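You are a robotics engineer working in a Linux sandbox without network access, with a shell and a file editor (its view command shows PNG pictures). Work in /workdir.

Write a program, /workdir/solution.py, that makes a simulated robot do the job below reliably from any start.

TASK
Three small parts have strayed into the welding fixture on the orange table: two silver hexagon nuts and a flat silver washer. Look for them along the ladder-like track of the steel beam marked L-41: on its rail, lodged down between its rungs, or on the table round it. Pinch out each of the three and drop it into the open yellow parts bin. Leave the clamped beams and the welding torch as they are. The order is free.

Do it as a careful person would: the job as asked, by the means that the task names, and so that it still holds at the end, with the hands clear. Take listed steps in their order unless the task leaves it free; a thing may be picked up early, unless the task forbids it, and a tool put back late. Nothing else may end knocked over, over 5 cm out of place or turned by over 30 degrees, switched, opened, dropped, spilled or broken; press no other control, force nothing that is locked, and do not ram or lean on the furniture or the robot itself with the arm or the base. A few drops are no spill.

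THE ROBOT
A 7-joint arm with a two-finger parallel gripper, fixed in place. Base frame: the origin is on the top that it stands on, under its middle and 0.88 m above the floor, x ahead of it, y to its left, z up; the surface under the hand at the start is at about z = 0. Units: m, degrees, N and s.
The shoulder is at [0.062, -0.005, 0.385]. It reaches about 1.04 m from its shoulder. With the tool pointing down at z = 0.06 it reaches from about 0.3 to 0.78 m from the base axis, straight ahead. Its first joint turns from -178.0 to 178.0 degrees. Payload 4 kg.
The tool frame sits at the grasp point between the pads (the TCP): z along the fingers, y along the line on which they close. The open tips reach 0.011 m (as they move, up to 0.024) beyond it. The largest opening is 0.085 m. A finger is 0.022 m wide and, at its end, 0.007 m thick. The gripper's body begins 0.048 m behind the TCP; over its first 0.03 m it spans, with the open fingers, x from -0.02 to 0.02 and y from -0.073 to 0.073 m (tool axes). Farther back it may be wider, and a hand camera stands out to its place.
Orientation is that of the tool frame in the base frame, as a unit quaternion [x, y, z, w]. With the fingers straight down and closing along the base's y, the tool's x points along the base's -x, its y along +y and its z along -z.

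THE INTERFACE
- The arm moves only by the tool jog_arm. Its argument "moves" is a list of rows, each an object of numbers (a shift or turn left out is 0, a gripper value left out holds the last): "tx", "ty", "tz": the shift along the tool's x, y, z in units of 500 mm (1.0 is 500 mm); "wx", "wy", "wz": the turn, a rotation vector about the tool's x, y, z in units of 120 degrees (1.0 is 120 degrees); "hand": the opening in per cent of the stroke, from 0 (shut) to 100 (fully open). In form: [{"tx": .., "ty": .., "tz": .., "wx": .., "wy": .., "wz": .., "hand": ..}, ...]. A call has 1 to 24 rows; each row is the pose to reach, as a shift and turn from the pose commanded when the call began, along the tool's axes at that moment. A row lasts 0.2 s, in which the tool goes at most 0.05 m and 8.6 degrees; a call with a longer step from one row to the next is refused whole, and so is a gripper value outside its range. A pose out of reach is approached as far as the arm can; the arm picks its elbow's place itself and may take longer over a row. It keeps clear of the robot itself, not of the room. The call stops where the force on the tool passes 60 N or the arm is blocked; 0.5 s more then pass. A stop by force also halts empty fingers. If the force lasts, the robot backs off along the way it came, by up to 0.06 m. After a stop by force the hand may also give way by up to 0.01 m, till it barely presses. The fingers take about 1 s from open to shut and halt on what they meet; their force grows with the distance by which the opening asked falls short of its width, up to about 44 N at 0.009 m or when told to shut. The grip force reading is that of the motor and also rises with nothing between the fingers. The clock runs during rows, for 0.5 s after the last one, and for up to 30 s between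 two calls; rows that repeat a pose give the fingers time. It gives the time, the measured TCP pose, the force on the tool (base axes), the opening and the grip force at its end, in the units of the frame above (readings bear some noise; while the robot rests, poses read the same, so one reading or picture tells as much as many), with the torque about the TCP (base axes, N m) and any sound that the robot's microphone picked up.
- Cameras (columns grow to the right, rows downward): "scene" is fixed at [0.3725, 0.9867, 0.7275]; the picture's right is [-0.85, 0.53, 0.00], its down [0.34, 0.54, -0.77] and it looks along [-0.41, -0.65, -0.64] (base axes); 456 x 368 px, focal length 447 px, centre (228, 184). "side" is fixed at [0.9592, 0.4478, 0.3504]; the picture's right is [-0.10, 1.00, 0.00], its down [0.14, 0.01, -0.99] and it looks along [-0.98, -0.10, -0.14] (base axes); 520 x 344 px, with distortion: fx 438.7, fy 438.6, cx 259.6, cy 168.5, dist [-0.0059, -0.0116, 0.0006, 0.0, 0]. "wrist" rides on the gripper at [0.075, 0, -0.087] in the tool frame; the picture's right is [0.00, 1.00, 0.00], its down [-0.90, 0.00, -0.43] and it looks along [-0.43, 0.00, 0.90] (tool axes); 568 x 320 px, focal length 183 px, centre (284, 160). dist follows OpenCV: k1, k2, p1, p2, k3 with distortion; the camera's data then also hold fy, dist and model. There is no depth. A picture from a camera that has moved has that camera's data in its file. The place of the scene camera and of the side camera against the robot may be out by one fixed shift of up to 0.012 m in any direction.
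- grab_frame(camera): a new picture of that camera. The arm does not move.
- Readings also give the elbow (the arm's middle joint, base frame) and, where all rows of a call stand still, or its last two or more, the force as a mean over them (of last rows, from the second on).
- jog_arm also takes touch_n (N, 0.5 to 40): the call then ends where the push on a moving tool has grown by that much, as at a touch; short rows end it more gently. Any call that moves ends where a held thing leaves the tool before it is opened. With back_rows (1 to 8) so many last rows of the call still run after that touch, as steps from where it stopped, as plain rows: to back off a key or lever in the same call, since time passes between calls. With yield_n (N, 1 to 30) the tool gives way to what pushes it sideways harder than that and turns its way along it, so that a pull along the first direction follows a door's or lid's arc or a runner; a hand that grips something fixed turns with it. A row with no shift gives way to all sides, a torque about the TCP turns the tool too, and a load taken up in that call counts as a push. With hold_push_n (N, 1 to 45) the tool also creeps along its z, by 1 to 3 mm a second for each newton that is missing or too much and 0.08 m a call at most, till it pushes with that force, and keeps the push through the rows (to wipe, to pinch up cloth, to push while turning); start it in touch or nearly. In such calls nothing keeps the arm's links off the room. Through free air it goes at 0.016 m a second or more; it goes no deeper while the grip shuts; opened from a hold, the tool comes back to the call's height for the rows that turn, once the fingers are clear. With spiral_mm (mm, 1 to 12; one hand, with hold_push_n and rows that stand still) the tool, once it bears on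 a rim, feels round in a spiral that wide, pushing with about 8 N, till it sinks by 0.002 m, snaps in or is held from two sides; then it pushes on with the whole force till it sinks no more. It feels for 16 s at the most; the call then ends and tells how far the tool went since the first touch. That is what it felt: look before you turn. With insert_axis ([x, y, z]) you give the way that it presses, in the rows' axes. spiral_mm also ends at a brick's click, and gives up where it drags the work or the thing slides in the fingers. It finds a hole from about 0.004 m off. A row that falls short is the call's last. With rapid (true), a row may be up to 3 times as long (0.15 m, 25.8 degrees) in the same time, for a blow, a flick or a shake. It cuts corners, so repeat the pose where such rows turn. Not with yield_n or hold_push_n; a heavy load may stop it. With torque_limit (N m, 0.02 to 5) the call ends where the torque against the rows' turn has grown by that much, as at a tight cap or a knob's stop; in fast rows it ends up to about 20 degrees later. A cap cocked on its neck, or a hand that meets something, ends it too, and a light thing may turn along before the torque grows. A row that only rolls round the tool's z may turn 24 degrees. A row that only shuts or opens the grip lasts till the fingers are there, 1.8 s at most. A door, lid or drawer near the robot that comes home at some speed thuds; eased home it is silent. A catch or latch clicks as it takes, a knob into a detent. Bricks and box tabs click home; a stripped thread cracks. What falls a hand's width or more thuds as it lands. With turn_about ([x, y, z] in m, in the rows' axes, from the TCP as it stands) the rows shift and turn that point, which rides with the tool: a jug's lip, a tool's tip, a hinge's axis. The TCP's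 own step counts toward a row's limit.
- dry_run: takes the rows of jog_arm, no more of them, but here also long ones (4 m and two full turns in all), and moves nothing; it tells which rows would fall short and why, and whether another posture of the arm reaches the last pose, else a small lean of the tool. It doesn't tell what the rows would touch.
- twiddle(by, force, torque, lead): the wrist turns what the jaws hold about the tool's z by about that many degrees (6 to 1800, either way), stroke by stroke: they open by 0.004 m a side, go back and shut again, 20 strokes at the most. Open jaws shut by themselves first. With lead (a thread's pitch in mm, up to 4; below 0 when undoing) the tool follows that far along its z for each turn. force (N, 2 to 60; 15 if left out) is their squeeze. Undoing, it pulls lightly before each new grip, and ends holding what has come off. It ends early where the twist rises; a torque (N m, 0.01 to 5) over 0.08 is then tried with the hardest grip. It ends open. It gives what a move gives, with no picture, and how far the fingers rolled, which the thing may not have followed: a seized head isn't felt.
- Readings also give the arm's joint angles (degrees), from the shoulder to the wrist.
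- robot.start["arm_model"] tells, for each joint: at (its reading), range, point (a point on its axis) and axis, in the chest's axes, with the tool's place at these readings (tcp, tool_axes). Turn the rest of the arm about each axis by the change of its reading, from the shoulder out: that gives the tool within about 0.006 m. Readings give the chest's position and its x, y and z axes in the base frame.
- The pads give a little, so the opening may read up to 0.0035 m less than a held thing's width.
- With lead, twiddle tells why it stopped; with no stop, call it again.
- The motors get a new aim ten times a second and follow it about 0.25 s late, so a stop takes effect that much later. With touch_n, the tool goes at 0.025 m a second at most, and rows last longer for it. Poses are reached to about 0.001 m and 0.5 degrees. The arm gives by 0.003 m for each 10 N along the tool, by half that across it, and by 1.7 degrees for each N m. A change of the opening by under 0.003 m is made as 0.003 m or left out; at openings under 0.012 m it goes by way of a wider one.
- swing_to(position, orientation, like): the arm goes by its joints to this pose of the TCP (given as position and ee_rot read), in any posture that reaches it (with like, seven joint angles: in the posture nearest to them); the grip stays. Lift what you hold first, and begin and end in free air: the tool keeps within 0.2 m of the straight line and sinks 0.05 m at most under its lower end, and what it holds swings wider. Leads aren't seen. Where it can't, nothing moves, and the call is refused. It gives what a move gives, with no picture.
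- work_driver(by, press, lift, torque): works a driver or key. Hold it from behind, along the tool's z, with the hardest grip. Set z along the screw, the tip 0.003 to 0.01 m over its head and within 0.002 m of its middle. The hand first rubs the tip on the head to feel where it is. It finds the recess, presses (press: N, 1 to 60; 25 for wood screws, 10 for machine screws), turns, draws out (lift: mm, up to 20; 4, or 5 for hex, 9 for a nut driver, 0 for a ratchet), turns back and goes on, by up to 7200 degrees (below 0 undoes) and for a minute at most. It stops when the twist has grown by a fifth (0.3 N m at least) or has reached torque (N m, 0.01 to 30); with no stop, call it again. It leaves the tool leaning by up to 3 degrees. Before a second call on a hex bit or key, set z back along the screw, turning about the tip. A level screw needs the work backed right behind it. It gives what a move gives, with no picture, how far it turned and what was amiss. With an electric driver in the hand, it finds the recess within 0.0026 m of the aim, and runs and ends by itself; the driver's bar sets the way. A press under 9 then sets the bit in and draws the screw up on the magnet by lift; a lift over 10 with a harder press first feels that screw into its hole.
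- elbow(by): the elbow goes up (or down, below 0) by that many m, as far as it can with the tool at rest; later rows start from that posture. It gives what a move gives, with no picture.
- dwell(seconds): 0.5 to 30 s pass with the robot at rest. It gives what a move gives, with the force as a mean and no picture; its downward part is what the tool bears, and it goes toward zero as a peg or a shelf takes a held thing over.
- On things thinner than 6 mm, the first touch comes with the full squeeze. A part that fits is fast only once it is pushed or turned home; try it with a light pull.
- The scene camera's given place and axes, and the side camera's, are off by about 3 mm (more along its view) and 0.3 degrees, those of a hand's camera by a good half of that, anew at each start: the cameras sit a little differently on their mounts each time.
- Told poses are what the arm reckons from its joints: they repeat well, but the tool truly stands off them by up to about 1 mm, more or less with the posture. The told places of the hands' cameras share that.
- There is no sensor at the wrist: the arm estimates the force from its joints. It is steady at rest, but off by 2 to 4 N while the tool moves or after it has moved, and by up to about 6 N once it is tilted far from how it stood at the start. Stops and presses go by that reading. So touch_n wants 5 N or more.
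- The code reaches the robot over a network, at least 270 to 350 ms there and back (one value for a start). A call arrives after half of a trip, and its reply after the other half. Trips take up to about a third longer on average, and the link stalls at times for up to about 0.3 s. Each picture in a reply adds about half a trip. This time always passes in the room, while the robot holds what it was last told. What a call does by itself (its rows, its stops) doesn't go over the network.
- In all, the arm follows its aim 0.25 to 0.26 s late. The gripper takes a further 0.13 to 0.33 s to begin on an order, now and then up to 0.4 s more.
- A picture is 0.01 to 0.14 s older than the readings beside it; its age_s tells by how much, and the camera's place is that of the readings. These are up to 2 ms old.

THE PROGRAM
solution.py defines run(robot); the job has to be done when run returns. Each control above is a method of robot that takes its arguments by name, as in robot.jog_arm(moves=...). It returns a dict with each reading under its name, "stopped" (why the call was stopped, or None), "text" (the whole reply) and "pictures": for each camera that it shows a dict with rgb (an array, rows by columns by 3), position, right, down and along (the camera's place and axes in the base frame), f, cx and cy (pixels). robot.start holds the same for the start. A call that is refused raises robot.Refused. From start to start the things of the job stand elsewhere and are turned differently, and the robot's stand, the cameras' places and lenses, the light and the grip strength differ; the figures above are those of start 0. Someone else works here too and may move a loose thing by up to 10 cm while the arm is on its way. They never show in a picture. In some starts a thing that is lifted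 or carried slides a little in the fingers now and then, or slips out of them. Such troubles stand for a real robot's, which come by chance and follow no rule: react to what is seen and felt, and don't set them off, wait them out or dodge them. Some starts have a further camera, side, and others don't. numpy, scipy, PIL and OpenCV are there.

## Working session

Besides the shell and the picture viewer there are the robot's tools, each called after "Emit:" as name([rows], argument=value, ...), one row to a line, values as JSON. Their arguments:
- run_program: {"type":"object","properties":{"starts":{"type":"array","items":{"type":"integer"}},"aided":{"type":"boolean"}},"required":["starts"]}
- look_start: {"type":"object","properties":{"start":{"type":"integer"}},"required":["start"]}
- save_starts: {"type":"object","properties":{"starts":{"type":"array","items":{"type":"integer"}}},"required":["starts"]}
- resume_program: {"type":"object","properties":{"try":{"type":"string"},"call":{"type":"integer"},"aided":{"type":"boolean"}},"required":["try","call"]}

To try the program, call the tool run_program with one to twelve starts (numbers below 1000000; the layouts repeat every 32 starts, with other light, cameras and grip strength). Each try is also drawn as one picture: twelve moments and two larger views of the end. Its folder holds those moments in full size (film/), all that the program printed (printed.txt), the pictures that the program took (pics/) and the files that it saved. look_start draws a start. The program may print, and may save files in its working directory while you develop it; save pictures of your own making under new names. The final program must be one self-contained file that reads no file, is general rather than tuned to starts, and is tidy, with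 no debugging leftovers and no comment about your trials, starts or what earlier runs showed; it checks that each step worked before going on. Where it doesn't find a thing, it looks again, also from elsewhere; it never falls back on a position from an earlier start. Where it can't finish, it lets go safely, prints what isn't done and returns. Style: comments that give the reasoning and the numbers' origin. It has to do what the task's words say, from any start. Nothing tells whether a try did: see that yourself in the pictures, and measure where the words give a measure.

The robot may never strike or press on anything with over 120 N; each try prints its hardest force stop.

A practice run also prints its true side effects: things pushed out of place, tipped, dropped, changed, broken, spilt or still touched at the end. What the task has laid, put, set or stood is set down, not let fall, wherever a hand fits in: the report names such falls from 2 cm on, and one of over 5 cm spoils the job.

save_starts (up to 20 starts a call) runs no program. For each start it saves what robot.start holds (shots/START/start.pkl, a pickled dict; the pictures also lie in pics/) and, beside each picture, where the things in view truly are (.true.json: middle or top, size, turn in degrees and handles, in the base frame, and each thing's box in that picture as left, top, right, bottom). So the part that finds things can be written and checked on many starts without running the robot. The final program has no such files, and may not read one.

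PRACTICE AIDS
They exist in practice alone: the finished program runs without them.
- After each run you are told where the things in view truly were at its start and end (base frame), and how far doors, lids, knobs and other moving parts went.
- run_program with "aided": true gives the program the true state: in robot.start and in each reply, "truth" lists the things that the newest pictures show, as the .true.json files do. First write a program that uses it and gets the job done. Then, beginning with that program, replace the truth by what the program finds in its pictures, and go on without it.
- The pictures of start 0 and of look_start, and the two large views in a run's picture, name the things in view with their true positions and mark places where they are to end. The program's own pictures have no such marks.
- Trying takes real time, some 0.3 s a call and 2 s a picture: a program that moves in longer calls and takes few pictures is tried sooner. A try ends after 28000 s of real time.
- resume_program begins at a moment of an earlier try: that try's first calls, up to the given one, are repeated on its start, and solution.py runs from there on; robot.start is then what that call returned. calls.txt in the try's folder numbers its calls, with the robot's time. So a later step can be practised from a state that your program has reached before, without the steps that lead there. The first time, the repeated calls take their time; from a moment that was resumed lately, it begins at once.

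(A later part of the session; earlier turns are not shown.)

Emit:
run_program(starts=[2,3,4,9,10,15,17,24,28,31], aided=true)

```text
start 2: the program ran to its end; ended at 745 s after 373 calls; force stops 0; side effects: none; picture: runs/025_start2/film.png
truly, at the start (base frame, m): nut middle [0.235, 0.45, 0.004], turned -90.0 degrees; parts bin middle [-0.008, 0.767, 0.063], turned -144.0 degrees; nut middle [0.202, 0.615, 0.074], turned -90.0 degrees; washer middle [0.192, 0.315, 0.071], turned -90.0 degrees; steel beam workpiece middle [0.222, 0.465, 0.045], turned -90.0 degrees; side pusher pad middle [0.307, 0.215, 0.05], slid to 0.001 (shut -0.022, open 0.003); side pusher pad middle [0.307, 0.675, 0.05], slid to 0.001 (shut -0.022, open 0.003)
truly, at the end (base frame, m): parts bin middle [-0.004, 0.77, 0.063], turned -144.0 degrees; nut middle [-0.056, 0.833, 0.008], turned 103.0 degrees; washer middle [-0.02, 0.762, 0.005], turned -52.0 degrees; toggle clamp arm middle [0.131, 1.045, 0.133], turned to -0.1 degrees (shut -3.0, open 78.0); clamp piston rod middle [0.04, 1.045, 0.088], slid to -0.0001 (shut -0.004, open 0.05); side pusher pad middle [0.307, 0.675, 0.05], slid to 0.001 (shut -0.022, open 0.003); steel beam workpiece middle [0.222, 0.465, 0.045], turned -90.0 degrees
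truly, parts that move: side pusher pad slides from -22 (shut) to 3 (open) mm: 1 at the start, 1 to 1 on the way, 1 at the end; clamp piston rod slides from -4 (shut) to 50 (open) mm: -0.1 at the start, -0.1 to -0.1 on the way, -0.1 at the end; toggle clamp arm turns from -3 (shut) to 78 (open) degrees: -0.1 at the start, -0.1 to -0.1 on the way, -0.1 at the end; welding torch trigger slides from 0 (shut) to 4 (open) mm: -0 at the start, -0 to -0 on the way, -0 at the end
The nut slipped out of the fingers.
The jaws found no nut.
Sliding the bin off the nut.
The nut slipped out of the fingers.
The nut no longer shows where it was.
The jaws found no nut.
The jaws found no nut.
The nut slipped out of the fingers.
Drawing the nut into the open.
The jaws found no nut.
The jaws found no nut.
Drawing the nut into the open.
The hand didn't get over the nut.
The hand didn't get over the nut.
Not done: only 2 of the three parts are known to be in the bin.

start 3: the program ran to its end; ended at 229 s after 121 calls; force stops 0; side effects: none; picture: runs/025_start3/film.png
truly, at the start (base frame, m): nut middle [0.235, 0.45, 0.004], turned -90.0 degrees; parts bin middle [0.001, 0.578, 0.063], turned -66.0 degrees; nut middle [0.202, 0.615, 0.074], turned -90.0 degrees; washer middle [0.192, 0.315, 0.071], turned -90.0 degrees
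truly, at the end (base frame, m): nut middle [-0.02, 0.521, 0.012], turned 111.0 degrees; parts bin middle [0.001, 0.578, 0.063], turned -66.0 degrees; nut middle [-0.033, 0.56, 0.008], turned 24.0 degrees; washer middle [0.004, 0.576, 0.005], turned 24.0 degrees; steel beam workpiece middle [0.222, 0.465, 0.045], turned -90.0 degrees; side pusher pad middle [0.307, 0.675, 0.05], slid to 0.001 (shut -0.022, open 0.003)
truly, parts that move: side pusher pad slides from -22 (shut) to 3 (open) mm: 1 at the start, 1 to 1 on the way, 1 at the end; toggle clamp arm turns from -3 (shut) to 78 (open) degrees: -0.1 at the start, -0.1 to -0.1 on the way, -0.1 at the end; clamp piston rod slides from -4 (shut) to 50 (open) mm: -0.1 at the start, -0.1 to -0.1 on the way, -0.1 at the end; welding torch trigger slides from 0 (shut) to 4 (open) mm: -0 at the start, -0 to -0 on the way, -0 at the end; side pusher valve lever turns from -50 (shut) to 50 (open) degrees: 50 at the start, 50 to 50 on the way, 50 at the end
The nut slipped out of the fingers.
The nut no longer shows where it was.
Done: both nuts and the washer lie in the bin.

start 4: the program ran to its end; ended at 313 s after 157 calls; force stops 0; side effects: none; picture: runs/025_start4/film.png
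truly, at the start (base frame, m): nut middle [0.235, 0.4, 0.004], turned -90.0 degrees; parts bin middle [0.052, 0.641, 0.063], turned 169.0 degrees; nut middle [0.202, 0.565, 0.074], turned -90.0 degrees; washer middle [0.192, 0.265, 0.071], turned -90.0 degrees; steel beam workpiece middle [0.222, 0.415, 0.045], turned -90.0 degrees
truly, at the end (base frame, m): nut middle [0.041, 0.688, 0.008], turned -91.0 degrees; parts bin middle [0.052, 0.641, 0.063], turned 169.0 degrees; nut middle [0.06, 0.682, 0.008], turned 35.0 degrees; washer middle [0.054, 0.637, 0.005], turned -100.0 degrees; side pusher pad middle [0.307, 0.165, 0.05], slid to 0.001 (shut -0.022, open 0.003); steel beam workpiece middle [0.222, 0.415, 0.045], turned -90.0 degrees; welding torch trigger middle [0.38, 0.025, 0.017], slid to -0.0 (shut 0.0, open 0.004); welding torch middle [0.369, -0.013, 0.016], turned -50.0 degrees; steel beam workpiece middle [0.572, 0.415, 0.045], turned -90.0 degrees; welding torch nozzle middle [0.334, -0.153, 0.016], turned -50.0 degrees; side pusher pad middle [0.307, 0.625, 0.05], slid to 0.001 (shut -0.022, open 0.003)
truly, parts that move: side pusher pad slides from -22 (shut) to 3 (open) mm: 1 at the start, 1 to 1 on the way, 1 at the end; toggle clamp arm turns from -3 (shut) to 78 (open) degrees: -0.1 at the start, -0.1 to -0.1 on the way, -0.1 at the end; clamp piston rod slides from -4 (shut) to 50 (open) mm: -0.1 at the start, -0.1 to -0.1 on the way, -0.1 at the end; side pusher valve lever turns from -50 (shut) to 50 (open) degrees: 50 at the start, 50 to 50 on the way, 50 at the end; welding torch trigger slides from 0 (shut) to 4 (open) mm: -0 at the start, -0 to -0 on the way, -0 at the end; toggle clamp arm turns from -3 (shut) to 78 (open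) degrees: -0.1 at the start, -0.1 to -0.1 on the way, -0.1 at the end; toggle clamp arm turns from -3 (shut) to 78 (open) degrees: -0.1 at the start, -0.1 to -0.1 on the way, -0.1 at the end
The nut slipped out of the fingers.
All three parts were put into the bin, where only 2 can be told apart.

start 9: the program ran to its end; ended at 207 s after 111 calls; force stops 0; side effects: none; picture: runs/025_start9/film.png
truly, at the start (base frame, m): nut middle [0.235, 0.4, 0.004], turned -90.0 degrees; parts bin middle [0.006, 0.544, 0.063], turned 72.0 degrees; nut middle [0.202, 0.565, 0.074], turned -90.0 degrees; washer middle [0.192, 0.265, 0.071], turned -90.0 degrees; steel beam workpiece middle [0.572, 0.415, 0.045], turned -90.0 degrees; side pusher pad middle [0.307, 0.165, 0.05], slid to 0.001 (shut -0.022, open 0.003); side pusher pad middle [0.657, 0.165, 0.05], slid to 0.001 (shut -0.022, open 0.003); steel beam workpiece middle [0.222, 0.415, 0.045], turned -90.0 degrees
truly, at the end (base frame, m): nut middle [0.031, 0.539, 0.012], turned -107.0 degrees; parts bin middle [0.006, 0.542, 0.063], turned 71.0 degrees; nut middle [0.048, 0.569, 0.012], turned -117.0 degrees; washer middle [0.005, 0.543, 0.005], turned -20.0 degrees; steel beam workpiece middle [0.222, 0.415, 0.045], turned -90.0 degrees; side pusher pad middle [0.307, 0.625, 0.05], slid to 0.001 (shut -0.022, open 0.003)
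truly, parts that move: side pusher pad slides from -22 (shut) to 3 (open) mm: 1 at the start, 1 to 1 on the way, 1 at the end; toggle clamp arm turns from -3 (shut) to 78 (open) degrees: -0.1 at the start, -0.1 to -0.1 on the way, -0.1 at the end; clamp piston rod slides from -4 (shut) to 50 (open) mm: -0.1 at the start, -0.1 to -0.1 on the way, -0.1 at the end; welding torch trigger slides from 0 (shut) to 4 (open) mm: -0 at the start, -0 to -0 on the way, -0 at the end; side pusher valve lever turns from -50 (shut) to 50 (open) degrees: 50 at the start, 50 to 50 on the way, 50 at the end
The nut slipped out of the fingers.
Done: both nuts and the washer lie in the bin.

start 10: the program ran to its end; ended at 340 s after 205 calls; force stops 0; side effects: none; picture: runs/025_start10/film.png
truly, at the start (base frame, m): nut middle [0.35, -0.235, 0.004], turned 180.0 degrees; parts bin middle [0.609, 0.037, 0.063], turned -84.0 degrees; nut middle [0.515, -0.202, 0.074], turned 180.0 degrees; washer middle [0.215, -0.192, 0.071], turned 180.0 degrees
truly, at the end (base frame, m): nut middle [0.364, -0.273, 0.004], turned -137.0 degrees; parts bin middle [0.609, 0.037, 0.063], turned -83.0 degrees; nut middle [0.552, 0.007, 0.008], turned 167.0 degrees; washer middle [0.608, 0.035, 0.005], turned -174.0 degrees; steel beam workpiece middle [0.365, -0.222, 0.045], turned 180.0 degrees; side pusher pad middle [0.575, -0.307, 0.05], slid to 0.001 (shut -0.022, open 0.003); side pusher pad middle [0.115, -0.307, 0.05], slid to 0.001 (shut -0.022, open 0.003); steel beam workpiece middle [0.365, -0.572, 0.045], turned 180.0 degrees
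truly, parts that move: side pusher pad slides from -22 (shut) to 3 (open) mm: 1 at the start, 1 to 1 on the way, 1 at the end; clamp piston rod slides from -4 (shut) to 50 (open) mm: -0.1 at the start, -0.1 to -0.1 on the way, -0.1 at the end; toggle clamp arm turns from -3 (shut) to 78 (open) degrees: -0.1 at the start, -0.1 to -0.1 on the way, -0.1 at the end; welding torch trigger slides from 0 (shut) to 4 (open) mm: -0 at the start, -0 to -0 on the way, -0 at the end
The jaws found no nut.
The nut slipped out of the fingers.
The nut slipped out of the fingers.
The nut slipped out of the fingers.
Drawing the nut into the open.
The nut slipped out of the fingers.
Not done: only 2 of the three parts are known to be in the bin.

start 15: the program ran to its end; ended at 237 s after 119 calls; force stops 0; side effects: none; picture: runs/025_start15/film.png
truly, at the start (base frame, m): nut middle [0.235, 0.4, 0.004], turned -90.0 degrees; parts bin middle [0.031, 0.637, 0.063], turned 173.0 degrees; nut middle [0.202, 0.565, 0.074], turned -90.0 degrees; washer middle [0.192, 0.265, 0.071], turned -90.0 degrees; side pusher pad middle [0.307, 0.165, 0.05], slid to 0.001 (shut -0.022, open 0.003); steel beam workpiece middle [0.571, 0.415, 0.045], turned -90.0 degrees; steel beam workpiece middle [0.221, 0.415, 0.045], turned -90.0 degrees; side pusher pad middle [0.307, 0.625, 0.05], slid to 0.001 (shut -0.022, open 0.003)
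truly, at the end (base frame, m): nut middle [0.023, 0.706, 0.008], turned 106.0 degrees; parts bin middle [0.031, 0.637, 0.063], turned 173.0 degrees; nut middle [0.039, 0.677, 0.008], turned -99.0 degrees; washer middle [0.031, 0.637, 0.005], turned -96.0 degrees; steel beam workpiece middle [0.221, 0.415, 0.045], turned -90.0 degrees; side pusher pad middle [0.307, 0.625, 0.05], slid to 0.001 (shut -0.022, open 0.003); side pusher pad middle [0.307, 0.165, 0.05], slid to 0.001 (shut -0.022, open 0.003); steel beam workpiece middle [0.571, 0.415, 0.045], turned -90.0 degrees
truly, parts that move: side pusher pad slides from -22 (shut) to 3 (open) mm: 1 at the start, 1 to 1 on the way, 1 at the end; toggle clamp arm turns from -3 (shut) to 78 (open) degrees: -0.1 at the start, -0.1 to -0.1 on the way, -0.1 at the end; clamp piston rod slides from -4 (shut) to 50 (open) mm: -0.1 at the start, -0.1 to -0.1 on the way, -0.1 at the end; side pusher valve lever turns from -50 (shut) to 50 (open) degrees: 50 at the start, 50 to 50 on the way, 50 at the end
The nut slipped out of the fingers.
Done: both nuts and the washer lie in the bin.

start 17: the program ran to its end; ended at 301 s after 156 calls; force stops 0; side effects: none; picture: runs/025_start17/film.png
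truly, at the start (base frame, m): nut middle [0.235, 0.45, 0.004], turned -90.0 degrees; parts bin middle [0.043, 0.687, 0.063], turned -164.0 degrees; nut middle [0.202, 0.615, 0.074], turned -90.0 degrees; washer middle [0.192, 0.315, 0.071], turned -90.0 degrees; steel beam workpiece middle [0.222, 0.465, 0.045], turned -90.0 degrees; side pusher pad middle [0.307, 0.675, 0.05], slid to 0.001 (shut -0.022, open 0.003)
truly, at the end (base frame, m): nut middle [-0.019, 0.731, 0.008], turned 57.0 degrees; parts bin middle [0.042, 0.687, 0.063], turned -164.0 degrees; nut middle [0.03, 0.728, 0.008], turned -98.0 degrees; washer middle [0.046, 0.687, 0.005], turned -74.0 degrees; steel beam workpiece middle [0.222, 0.465, 0.045], turned -90.0 degrees; side pusher pad middle [0.307, 0.675, 0.05], slid to 0.001 (shut -0.022, open 0.003); toggle clamp arm middle [0.131, 1.045, 0.133], turned to -0.1 degrees (shut -3.0, open 78.0); clamp piston rod middle [0.04, 1.045, 0.088], slid to -0.0001 (shut -0.004, open 0.05)
truly, parts that move: side pusher pad slides from -22 (shut) to 3 (open) mm: 1 at the start, 1 to 1 on the way, 1 at the end; clamp piston rod slides from -4 (shut) to 50 (open) mm: -0.1 at the start, -0.1 to -0.1 on the way, -0.1 at the end; toggle clamp arm turns from -3 (shut) to 78 (open) degrees: -0.1 at the start, -0.1 to -0.1 on the way, -0.1 at the end; side pusher valve lever turns from -50 (shut) to 50 (open) degrees: 50 at the start, 50 to 50 on the way, 50 at the end
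The nut slipped out of the fingers.
The nut no longer shows where it was.
The jaws found no nut.
Sliding the bin off the nut.
The nut slipped out of the fingers.
Done: both nuts and the washer lie in the bin.

start 24: the program ran to its end; ended at 206 s after 108 calls; force stops 0; side effects: none; picture: runs/025_start24/film.png
truly, at the start (base frame, m): nut middle [0.4, -0.235, 0.004], turned 180.0 degrees; parts bin middle [0.725, 0.035, 0.063], turned -81.0 degrees; nut middle [0.565, -0.202, 0.074], turned 180.0 degrees; washer middle [0.265, -0.192, 0.071], turned 180.0 degrees
truly, at the end (base frame, m): nut middle [0.702, 0.015, 0.008], turned -170.0 degrees; parts bin middle [0.725, 0.035, 0.063], turned -81.0 degrees; nut middle [0.698, 0.041, 0.012], turned 52.0 degrees; washer middle [0.725, 0.034, 0.005], turned -170.0 degrees; clamp piston rod middle [0.995, -0.04, 0.088], slid to -0.0001 (shut -0.004, open 0.05)
truly, parts that move: side pusher pad slides from -22 (shut) to 3 (open) mm: 1 at the start, 1 to 1 on the way, 1 at the end; clamp piston rod slides from -4 (shut) to 50 (open) mm: -0.1 at the start, -0.1 to -0.1 on the way, -0.1 at the end; toggle clamp arm turns from -3 (shut) to 78 (open) degrees: -0.1 at the start, -0.1 to -0.1 on the way, -0.1 at the end; welding torch trigger slides from 0 (shut) to 4 (open) mm: -0 at the start, -0 to -0 on the way, -0 at the end; side pusher valve lever turns from -50 (shut) to 50 (open) degrees: 50 at the start, 50 to 50 on the way, 50 at the end
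The nut slipped out of the fingers.
Done: both nuts and the washer lie in the bin.

start 28: the program ran to its end; ended at 487 s after 230 calls; force stops 0; side effects: none; picture: runs/025_start28/film.png
truly, at the start (base frame, m): nut middle [0.235, 0.4, 0.004], turned -90.0 degrees; parts bin middle [0.053, 0.793, 0.063], turned 1.0 degrees; nut middle [0.202, 0.565, 0.074], turned -90.0 degrees; washer middle [0.192, 0.265, 0.071], turned -90.0 degrees; steel beam workpiece middle [0.222, 0.415, 0.045], turned -90.0 degrees; side pusher pad middle [0.307, 0.625, 0.05], slid to 0.001 (shut -0.022, open 0.003); side pusher pad middle [0.307, 0.165, 0.05], slid to 0.001 (shut -0.022, open 0.003)
truly, at the end (base frame, m): nut middle [0.051, 0.811, 0.012], turned -30.0 degrees; parts bin middle [0.053, 0.793, 0.063], turned 1.0 degrees; nut middle [0.165, 0.685, 0.004], turned 87.0 degrees; washer middle [0.053, 0.753, 0.005], turned -91.0 degrees; toggle clamp arm middle [0.131, 0.995, 0.133], turned to -0.1 degrees (shut -3.0, open 78.0); clamp piston rod middle [0.04, 0.995, 0.088], slid to -0.0001 (shut -0.004, open 0.05); side pusher pad middle [0.307, 0.625, 0.05], slid to 0.001 (shut -0.022, open 0.003); steel beam workpiece middle [0.222, 0.415, 0.045], turned -90.0 degrees
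truly, parts that move: side pusher pad slides from -22 (shut) to 3 (open) mm: 1 at the start, 1 to 1 on the way, 1 at the end; toggle clamp arm turns from -3 (shut) to 78 (open) degrees: -0.1 at the start, -0.1 to -0.1 on the way, -0.1 at the end; clamp piston rod slides from -4 (shut) to 50 (open) mm: -0.1 at the start, -0.1 to -0.1 on the way, -0.1 at the end; welding torch trigger slides from 0 (shut) to 4 (open) mm: -0 at the start, -0 to -0 on the way, -0 at the end; toggle clamp arm turns from -3 (shut) to 78 (open) degrees: -0.1 at the start, -0.1 to -0.1 on the way, -0.1 at the end; toggle clamp arm turns from -3 (shut) to 78 (open) degrees: -0.1 at the start, -0.1 to -0.1 on the way, -0.1 at the end
The jaws found no washer.
The nut slipped out of the fingers.
Sliding the bin off the nut.
The hand has no room at the nut.
The nut slipped out of the fingers.
The hand has no room at the nut.
The hand has no room at the nut.
The hand has no room at the nut.
Not done: only 2 of the three parts are known to be in the bin.

start 31: the program ran to its end; ended at 210 s after 109 calls; force stops 0; side effects: none; picture: runs/025_start31/film.png
truly, at the start (base frame, m): nut middle [0.235, 0.4, 0.004], turned -90.0 degrees; parts bin middle [0.011, 0.736, 0.063], turned -34.0 degrees; nut middle [0.202, 0.565, 0.074], turned -90.0 degrees; washer middle [0.192, 0.265, 0.071], turned -90.0 degrees; steel beam workpiece middle [0.572, 0.415, 0.045], turned -90.0 degrees; side pusher pad middle [0.657, 0.165, 0.05], slid to 0.001 (shut -0.022, open 0.003); side pusher pad middle [0.307, 0.165, 0.05], slid to 0.001 (shut -0.022, open 0.003); welding torch middle [0.369, -0.013, 0.016], turned -50.0 degrees; welding torch trigger middle [0.38, 0.025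, 0.017], slid to -0.0 (shut 0.0, open 0.004); steel beam workpiece middle [0.222, 0.415, 0.045], turned -90.0 degrees
truly, at the end (base frame, m): nut middle [-0.004, 0.706, 0.008], turned 76.0 degrees; parts bin middle [0.011, 0.736, 0.063], turned -34.0 degrees; nut middle [0.032, 0.666, 0.008], turned -159.0 degrees; washer middle [0.013, 0.734, 0.005], turned 56.0 degrees; steel beam workpiece middle [0.222, 0.415, 0.045], turned -90.0 degrees; side pusher pad middle [0.307, 0.625, 0.05], slid to 0.001 (shut -0.022, open 0.003); side pusher pad middle [0.307, 0.165, 0.05], slid to 0.001 (shut -0.022, open 0.003); steel beam workpiece middle [0.572, 0.415, 0.045], turned -90.0 degrees
truly, parts that move: side pusher pad slides from -22 (shut) to 3 (open) mm: 1 at the start, 1 to 1 on the way, 1 at the end; welding torch trigger slides from 0 (shut) to 4 (open) mm: -0 at the start, -0 to -0 on the way, -0 at the end; toggle clamp arm turns from -3 (shut) to 78 (open) degrees: -0.1 at the start, -0.1 to -0.1 on the way, -0.1 at the end; clamp piston rod slides from -4 (shut) to 50 (open) mm: -0.1 at the start, -0.1 to -0.1 on the way, -0.1 at the end; side pusher valve lever turns from -50 (shut) to 50 (open) degrees: 50 at the start, 50 to 50 on the way, 50 at the end
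The nut slipped out of the fingers.
Done: both nuts and the washer lie in the bin.
```

```bash
cd /workdir; ls; cat build.sh; wc -l src/*.py; ls runs | tail -15
```

```text
build.sh
data.py
e1.py
e2.py
e3.py
e4.py
e5.py
e6.py
e7.py
e_beam.py
e_bin.py
e_ring.py
ed.py
geo.py
lg.sh
lib0.py
lives.py
mkx.sh
mont.py
my
pics
rec.py
runs
shots
sm.py
sol.py
sol_old.py
solution.py
src
start0
summ.py
t1.py
t10.py
t11.py
t2.py
t3.py
t4.py
t5.py
t6.py
t7.py
t8.py
t9.py
#!/bin/bash
# build.sh [dev|final] [extra file]
cd /workdir; cat src/p[0-9]_*.py > sol.py
if [ "$1" = dev ]; then cat sol.py $2 src/dev_tail.py > solution.py; fi
if [ "$1" = final ]; then cp sol.py solution.py; fi
python3 -c "import sol"
   40 src/dev_tail.py
   76 src/p0_head.py
  277 src/p1_see.py
  162 src/p2_arm.py
  195 src/p3_plan.py
  432 src/p4_job.py
   41 src/x_carry.py
   22 src/x_cur.py
   31 src/x_drop.py
   42 src/x_hold.py
    8 src/x_mast.py
   31 src/x_settle.py
   21 src/x_wall.py
 1378 total
021_start6
021_start9
022_start55
023_start55
024_start55
025_start10
025_start15
025_start17
025_start2
025_start24
025_start28
025_start3
025_start31
025_start4
025_start9
```

```bash
cd /workdir; cat src/p0_head.py src/p1_see.py
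```

```text
"""Pick two nuts and a washer out of the welding fixture and drop them into the yellow bin."""
from contextlib import suppress
from dataclasses import dataclass, field, replace

import cv2
import numpy as np
from scipy import ndimage
from scipy.spatial.transform import Rotation

# ---------------------------------------------------------------------------------------------
# The things. Lengths in m, angles in degrees, heights above the table (z = 0).
# ---------------------------------------------------------------------------------------------

# The beam's section, from the bin's side: a wide rail, the gap with the rungs, a thin strip.
RAIL, GAP, STRIP, RUNG, BEAM_TOP = 0.050, 0.060, 0.010, 0.030, 0.070

# Behind the bin the table ends, this far from the middle of the gap.
TABLE_EDGE = 0.34

# The bin. One short wall, the front, is lower than the other three.
BIN_LENGTH, BIN_WIDTH, BIN_TOP, BIN_FRONT_TOP, BIN_FLOOR = 0.235, 0.150, 0.125, 0.068, 0.004


@dataclass(frozen=True)
class Kind:
    name: str
    hole: float       # radius of the hole
    inner: float      # the top face is whole out to this radius ...
    outer: float      # ... and nothing of the part lies beyond this one
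    height: float
    opening: float    # of the jaws on the way down: about 4 mm of play a side
    contrast: float   # the least score, in grey levels, at which it counts as seen


# M10 nut: 16 mm across the flats, 18.5 mm across the corners. M12 washer: 24 x 13 x 2.5 mm.
# From above both score 60 to 200, and nothing else on the fixture over 25.
NUT = Kind('nut', 0.0043, 0.0080, 0.0093, 0.008, 0.027, 45)
WASHER = Kind('washer', 0.0065, 0.0120, 0.0120, 0.0025, 0.032, 45)
# A nut on its side shows no hole, only one bright flat of 9 x 8 mm. Welds look like that up to 55.
TUMBLED = Kind('nut', 0.0, 0.0046, 0.0070, 0.016, 0.029, 65)
WANTED = (NUT, NUT, WASHER)


def heading(angle):
    """The level unit vector that points at this angle."""
    return np.array([np.cos(np.radians(angle)), np.sin(np.radians(angle)), 0.0])


def wrap(angle):
    return (angle + 180.0) % 360.0 - 180.0


def at_height(point, z):
    return np.array([point[0], point[1], z])


def level_distance(a, b):
    return float(np.hypot(a[0] - b[0], a[1] - b[1]))


def span(half, step):
    """Evenly spaced values from -half to half, with 0 in the middle."""
    count = int(round(half / step))
    return np.arange(-count, count + 1) * step


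def grid(origin, angle, ahead, left):
    """Level points round the origin: rows go ahead at this angle, columns go to the left of it."""
    return (np.asarray(origin, float) + ahead[:, None, None] * heading(angle)
            + left[None, :, None] * heading(angle + 90))


def peak(scores):
    """The index of the highest score; unseen places (NaN) never win."""
    return np.unravel_index(np.argmax(np.nan_to_num(scores, nan=-np.inf)), scores.shape)


# ---------------------------------------------------------------------------------------------
# Seeing. Every search lays a grid on a level plane of the room and reads a picture there, so
# that shapes have their true size whatever the camera's place.
# ---------------------------------------------------------------------------------------------

# Where the hand, at any opening, may stand in the wrist camera's picture (column, row).
HAND_OUTLINE = np.array([(186, 173), (382, 173), (492, 236), (568, 296), (568, 320), (0, 320),
                         (0, 296), (76, 236)])


class View:
    """One picture and its camera. For the wrist camera, also the tool's axes and the camera's shift."""

    def __init__(self, picture, tool_axes=None, shift=None):
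        rgb = np.array(picture['rgb'], np.float32)
        if tool_axes is not None:
            rgb[cv2.fillPoly(np.zeros(rgb.shape[:2], np.uint8), [HAND_OUTLINE], 1) > 0] = np.nan
        _, green, blue = rgb.transpose(2, 0, 1)
        # The orange table and the yellow bin have little blue in them, bare metal has much.
        self.metal = np.ascontiguousarray(blue)
        self.yellow = green - 0.5 * blue
        self.tool_axes, self.shift = tool_axes, shift
        self.told = np.array(picture['position'], float)
        self.axes = np.array([picture['right'], picture['down'], picture['along']], float)
        self.focal = picture['f']
        self.centre = np.array([picture['cx'], picture['cy']]) - 0.5

    @property
    def origin(self):
        """All wrist views share one shift, so measuring it puts the earlier ones right as well."""
        return self.told if self.shift is None else self.told + self.tool_axes @ self.shift

    def read(self, channel, points):
        """The channel's values at a grid of points; NaN where the picture doesn't show them."""
        local = (points - self.origin) @ self.axes.T
        pixels = self.centre + self.focal * local[..., :2] / np.maximum(local[..., 2:], 1e-3)
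        pixels = np.clip(pixels, -10, 10000).astype(np.float32)
        return cv2.remap(channel, pixels, None, cv2.INTER_LINEAR, borderValue=np.nan)

    def slide(self, point, z):
        """The point at height z on the line of sight through the given one."""
        return self.origin + (point - self.origin) * (z - self.origin[2]) / (point[2] - self.origin[2])


def step_up(values, axis, reach, cap):
    """How much the values rise across each place, capped so that no short stretch decides."""
    rise = np.roll(values, -reach, axis) - np.roll(values, reach, axis)
    return np.nan_to_num(np.clip(rise / cap, -1, 1))


@dataclass
class Bin:
    centre: np.ndarray
    angle: float      # from the low front toward the back
    score: float


def yellowest_spot(view):
    """Where, within the arm's range, something of the bin's size is yellowest."""
    step = 0.01
    points = grid((0, 0, 0.7 * BIN_TOP), 0, span(1.0, step), span(1.0, step))
    yellow = np.nan_to_num(view.read(view.yellow - 0.5 * view.metal, points))
    yellow = ndimage.uniform_filter(yellow, round(0.12 / step))
    radius = np.linalg.norm(points[..., :2], axis=-1)
    return points[peak(np.where((radius > 0.25) & (radius < 0.95), yellow, np.nan))]


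def fit_bin(views, near, within, angles):
    """Fit the bin's outline to the edges where the yellow ends. A score of 1 is the whole outline."""
    step = 0.0025
    half = (round(BIN_LENGTH / 2 / step), round(BIN_WIDTH / 2 / step))
    # The four walls: the grid's axis across each, its side of the middle, and its height.
    walls = ((0, -1, BIN_FRONT_TOP), (0, 1, BIN_TOP), (1, -1, BIN_TOP), (1, 1, BIN_TOP))
    offsets = span(within + BIN_LENGTH / 2 + 4 * step, step)
    middles = np.meshgrid(offsets, offsets, indexing='ij')
    allowed = np.hypot(*middles) <= within

    def wall_edge(plane, axis, side):
        # Two widths of step, so that a wall a few millimetres off still counts for half.
        fall = -side * (step_up(plane, axis, 1, 25) + step_up(plane, axis, 3, 25)) / 2
        return np.roll(ndimage.uniform_filter1d(fall, 2 * half[1 - axis], 1 - axis), -side * half[axis], axis)

    best = Bin(np.array(near), 0.0, -np.inf)
    for angle in angles:
        points = grid(at_height(near, 0), angle, offsets, offsets)
        score = 0
        for view in views:
            planes = {z: view.read(view.yellow, points + [0, 0, z]) for z in (0, BIN_FRONT_TOP, BIN_TOP)}
            for axis, side, top in walls:
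                rim, foot = wall_edge(planes[top], axis, side), wall_edge(planes[0], axis, side)
                # A camera outside a wall sees the yellow end at its foot, and its rim only faintly.
                camera = (view.origin - near) @ heading(angle + 90 * axis)
                outside = side * (camera - middles[axis]) > half[axis] * step
                score = score + np.where(outside, np.maximum(rim, foot), rim) / (4 * len(views))
        index = peak(np.where(allowed, score, np.nan))
        if score[index] > best.score:
            best = Bin(points[index], float(angle), float(score[index]))
    return best


@dataclass
class Beam:
    origin: np.ndarray    # a point under the middle line of the gap
    angle: float          # the way across it, from the wide rail toward the thin strip
    score: float

    def place(self, across, along, z=0.0):
        return at_height(self.origin + across * heading(self.angle) + along * heading(self.angle + 90), z)

    def coordinates(self, points):
        offset = np.asarray(points) - self.origin
        return offset @ heading(self.angle), offset @ heading(self.angle + 90)


def fit_beam(views, near, angles, within, length, step):
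    """Find the four long edges of the rail and the strip. A score of 1 is all four throughout."""
    edges = ((-GAP / 2 - RAIL, 1), (-GAP / 2, -1), (GAP / 2, 1), (GAP / 2 + STRIP, -1))
    across = span(within + GAP + RAIL, step)
    best = Beam(np.array(near), 0.0, -np.inf)
    for angle in angles:
        points = grid(at_height(near, BEAM_TOP), angle, across, span(length / 2, 0.005))
        rise = np.mean([step_up(view.read(view.metal, points), 0, round(0.002 / step), 40).mean(axis=1)
                        for view in views], axis=0)
        found = np.array([sign * np.roll(rise, -round(edge / step)) for edge, sign in edges])
        # The weakest edge counts for half, or the rail alone would pass for the whole ladder.
        score = np.where(abs(across) <= within, (found.mean(axis=0) + found.min(axis=0)) / 2, np.nan)
        index, = peak(score)
        if score[index] > best.score:
            best = Beam(at_height(near + across[index] * heading(angle), 0), float(angle), float(score[index]))
    return best


def find_rungs(views, beam, along):
    """How far along the beam the middle of the next rung lies, on either side of a place in the gap.

    Seen from inside a cell, a rung's dark side ends where its light top begins. Read at the height
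    of the rungs, that edge lies at the same place in every view; the plates lower down shift.
    """
    step = 0.001
    rungs = []
    for way in (-1, 1):
        distances = np.arange(0, 0.2, step)
        points = grid(beam.place(0, along, BEAM_TOP), beam.angle + way * 90, distances, span(0.02, 0.004))
        profiles = np.array([np.median(view.read(view.metal, points), axis=1) for view in views])
        rises = np.nan_to_num(np.roll(profiles, -2, 1) - np.roll(profiles, 2, 1))
        rise = ndimage.maximum_filter1d(rises, 3, axis=1).min(axis=0)
        for index in np.flatnonzero(rise[5:-5] > 15) + 5:       # the profiles' ends wrap round
            index += np.argmax(rises.sum(axis=0)[index:index + 5])
            top = profiles[:, index + 3:index + round(RUNG / step) - 5]
            if top.size and np.all(np.isnan(top) | (top > profiles[:, index - 3, None] + 10)):
                rungs.append(along + way * (distances[index] + RUNG / 2))
                break
    return rungs


def part_scores(view, kind, points):
    """How well a part of this kind, with the middle of its top at each point, explains the picture.

    A ring's score is the lesser of two contrasts in grey levels: the top face against the hole, and
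    the top face against its surroundings. Both must hold nearly all the way round, which scuffs,
    welds and edges don't manage. A top without a hole must stand out all the way round, as the
    bolts and the plates' ends don't.
    """
    def circle(radius, count=12):
        return np.array([view.read(view.metal, points + radius * heading(angle))
                         for angle in np.arange(count) * 360 / count])

    if not kind.hole:
        return circle(kind.inner / 2, 6).mean(axis=0) - circle(kind.outer + 0.002, 24).max(axis=0)
    hole = circle(0.4 * kind.hole, 4).mean(axis=0)
    face, around = circle((kind.hole + kind.inner) / 2), circle(kind.outer + 0.002)
    score = np.minimum(np.sort(face - around, axis=0)[2], np.sort(face, axis=0)[1] - hole)
    return np.where(np.isnan(around).any(axis=0), np.nan, score)


def fit_part(view, kind, near, within):
    """The best fit within that distance of a point, at the point's height: (score, middle)."""
    offsets = span(within, 0.0005)
    points = grid(near, 0, offsets, offsets)
    scores = np.nan_to_num(part_scores(view, kind, points))
    index = peak(scores)
    if scores[index] <= 0:
        return 0.0, near
    # The score has a flat top, so the middle of that top is truer than its highest point.
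    weights = np.maximum(scores - 0.6 * scores[index], 0)
    weights[np.linalg.norm(points - points[index], axis=-1) > 0.005] = 0
    return float(scores[index]), np.tensordot(weights, points, 2) / weights.sum()


@dataclass
class Part:
    kind: Kind
    top: np.ndarray   # the middle of its top face
    score: float

    @property
    def floor(self):
        return self.top[2] - self.kind.height


def spot_parts(view, kinds, within):
    """Parts under the camera, best first. One picture leaves their height, and so their kind, open."""
    step = 0.0012
    found = []
    for kind in kinds:
        for floor in (0.0, BEAM_TOP):
            points = grid(at_height(view.origin, floor + kind.height), 0, span(within, step), span(within, step))
            scores = np.nan_to_num(part_scores(view, kind, points))
            best = (scores == ndimage.maximum_filter(scores, 15)) & (scores > kind.contrast)
            found += [Part(kind, top, float(score)) for top, score in zip(points[best], scores[best])]
    return sorted(found, key=lambda part: -part.score)


def cross_sights(views, points):
    """Where lines of sight meet: (point, shift of the camera in the tool's x and y, worst miss).

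    The shift shows only between views with the hand turned differently; else it comes out as 0.
    """
    rows, sides = [], []
    for view, point in zip(views, points):
        way = (point - view.origin) / np.linalg.norm(point - view.origin)
        square = np.eye(3) - np.outer(way, way)
        rows.append(np.hstack([square, -square @ view.tool_axes[:, :2]]))
        sides.append(square @ view.origin)
    # A sight is good to about 0.3 mm and the camera's mount to 2 mm: hence the pull toward no shift.
    pull = np.hstack([np.zeros((2, 3)), 0.15 * np.eye(2)])
    answer = np.linalg.lstsq(np.vstack(rows + [pull]), np.hstack(sides + [0, 0]), rcond=None)[0]
    miss = max(np.linalg.norm(row @ answer - side) for row, side in zip(rows, sides))
    return answer[:3], answer[3:], miss


def measure(views, first, kinds):
    """Follow a part from the first view into the others: (part, camera shift, views that show it), or None."""
    def fits(kind, near, within):
        found = {view: fit_part(view, kind, near, within) for view in views}
        # Half a ring doesn't pass for a ring, but half a flat does, and its middle is then off.
        least = max(kind.contrast, 0 if kind.hole else 0.7 * max(score for score, _ in found.values()))
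        return {view: fit for view, fit in found.items() if fit[0] > least}

    def total(found):
        return sum(score for score, _ in found.values())

    def meeting(found):
        return cross_sights(list(found), [middle for _, middle in found.values()])

    # Try the heights along the first line of sight. 12 mm takes in the camera's shift, which
    # counts twice when the hand is turned round.
    found = max((fits(kind, views[0].slide(first, floor + kind.height), 0.012)
                 for kind in kinds for floor in np.arange(0, BEAM_TOP + 0.01, 0.0175)), key=total)
    if len(found) < 2:
        return None
    # With the height known, the size tells the kind.
    top, _, _ = meeting(found)
    kind, found = max(((kind, fits(kind, top, 0.008)) for kind in kinds), key=lambda pair: total(pair[1]))
    if len(found) < 2:
        return None
    top, shift, miss = meeting(found)
    if miss > 0.0015 or not -0.01 < top[2] - kind.height < BEAM_TOP + 0.015:
        return None
    return Part(kind, top, total(found) / len(found)), shift, list(found)


def parts_in_bin(view, parts_bin):
    """Where grey patches lie on the bin's yellow floor. Parts that touch make one patch."""
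    step = 0.001
    points = grid(at_height(parts_bin.centre, BIN_FLOOR + 0.004), parts_bin.angle,
                  span(BIN_LENGTH / 2 - 0.008, step), span(BIN_WIDTH / 2 - 0.006, step))
    yellow, blue = view.read(view.yellow, points), view.read(view.metal, points)
    # Blue over green, in per cent, is about 50 on the bin and about 100 on steel, lit or shaded.
    # Glare takes the bin's floor up to 90, but evenly, so a part must also stand out from 4 cm round it.
    ratio = np.clip(np.nan_to_num(100 * blue / (yellow + 0.5 * blue + 1)), 0, 200).astype(np.uint8)
    grey = (ratio > 80) & (ratio > cv2.medianBlur(ratio, 41) + 8)
    labels, count = ndimage.label(ndimage.binary_closing(grey, iterations=2))
    patches = [points[labels == label] for label in range(1, count + 1)]
    return [patch.mean(axis=0) for patch in patches if len(patch) > 40]     # a nut on its side is 130 mm2
```

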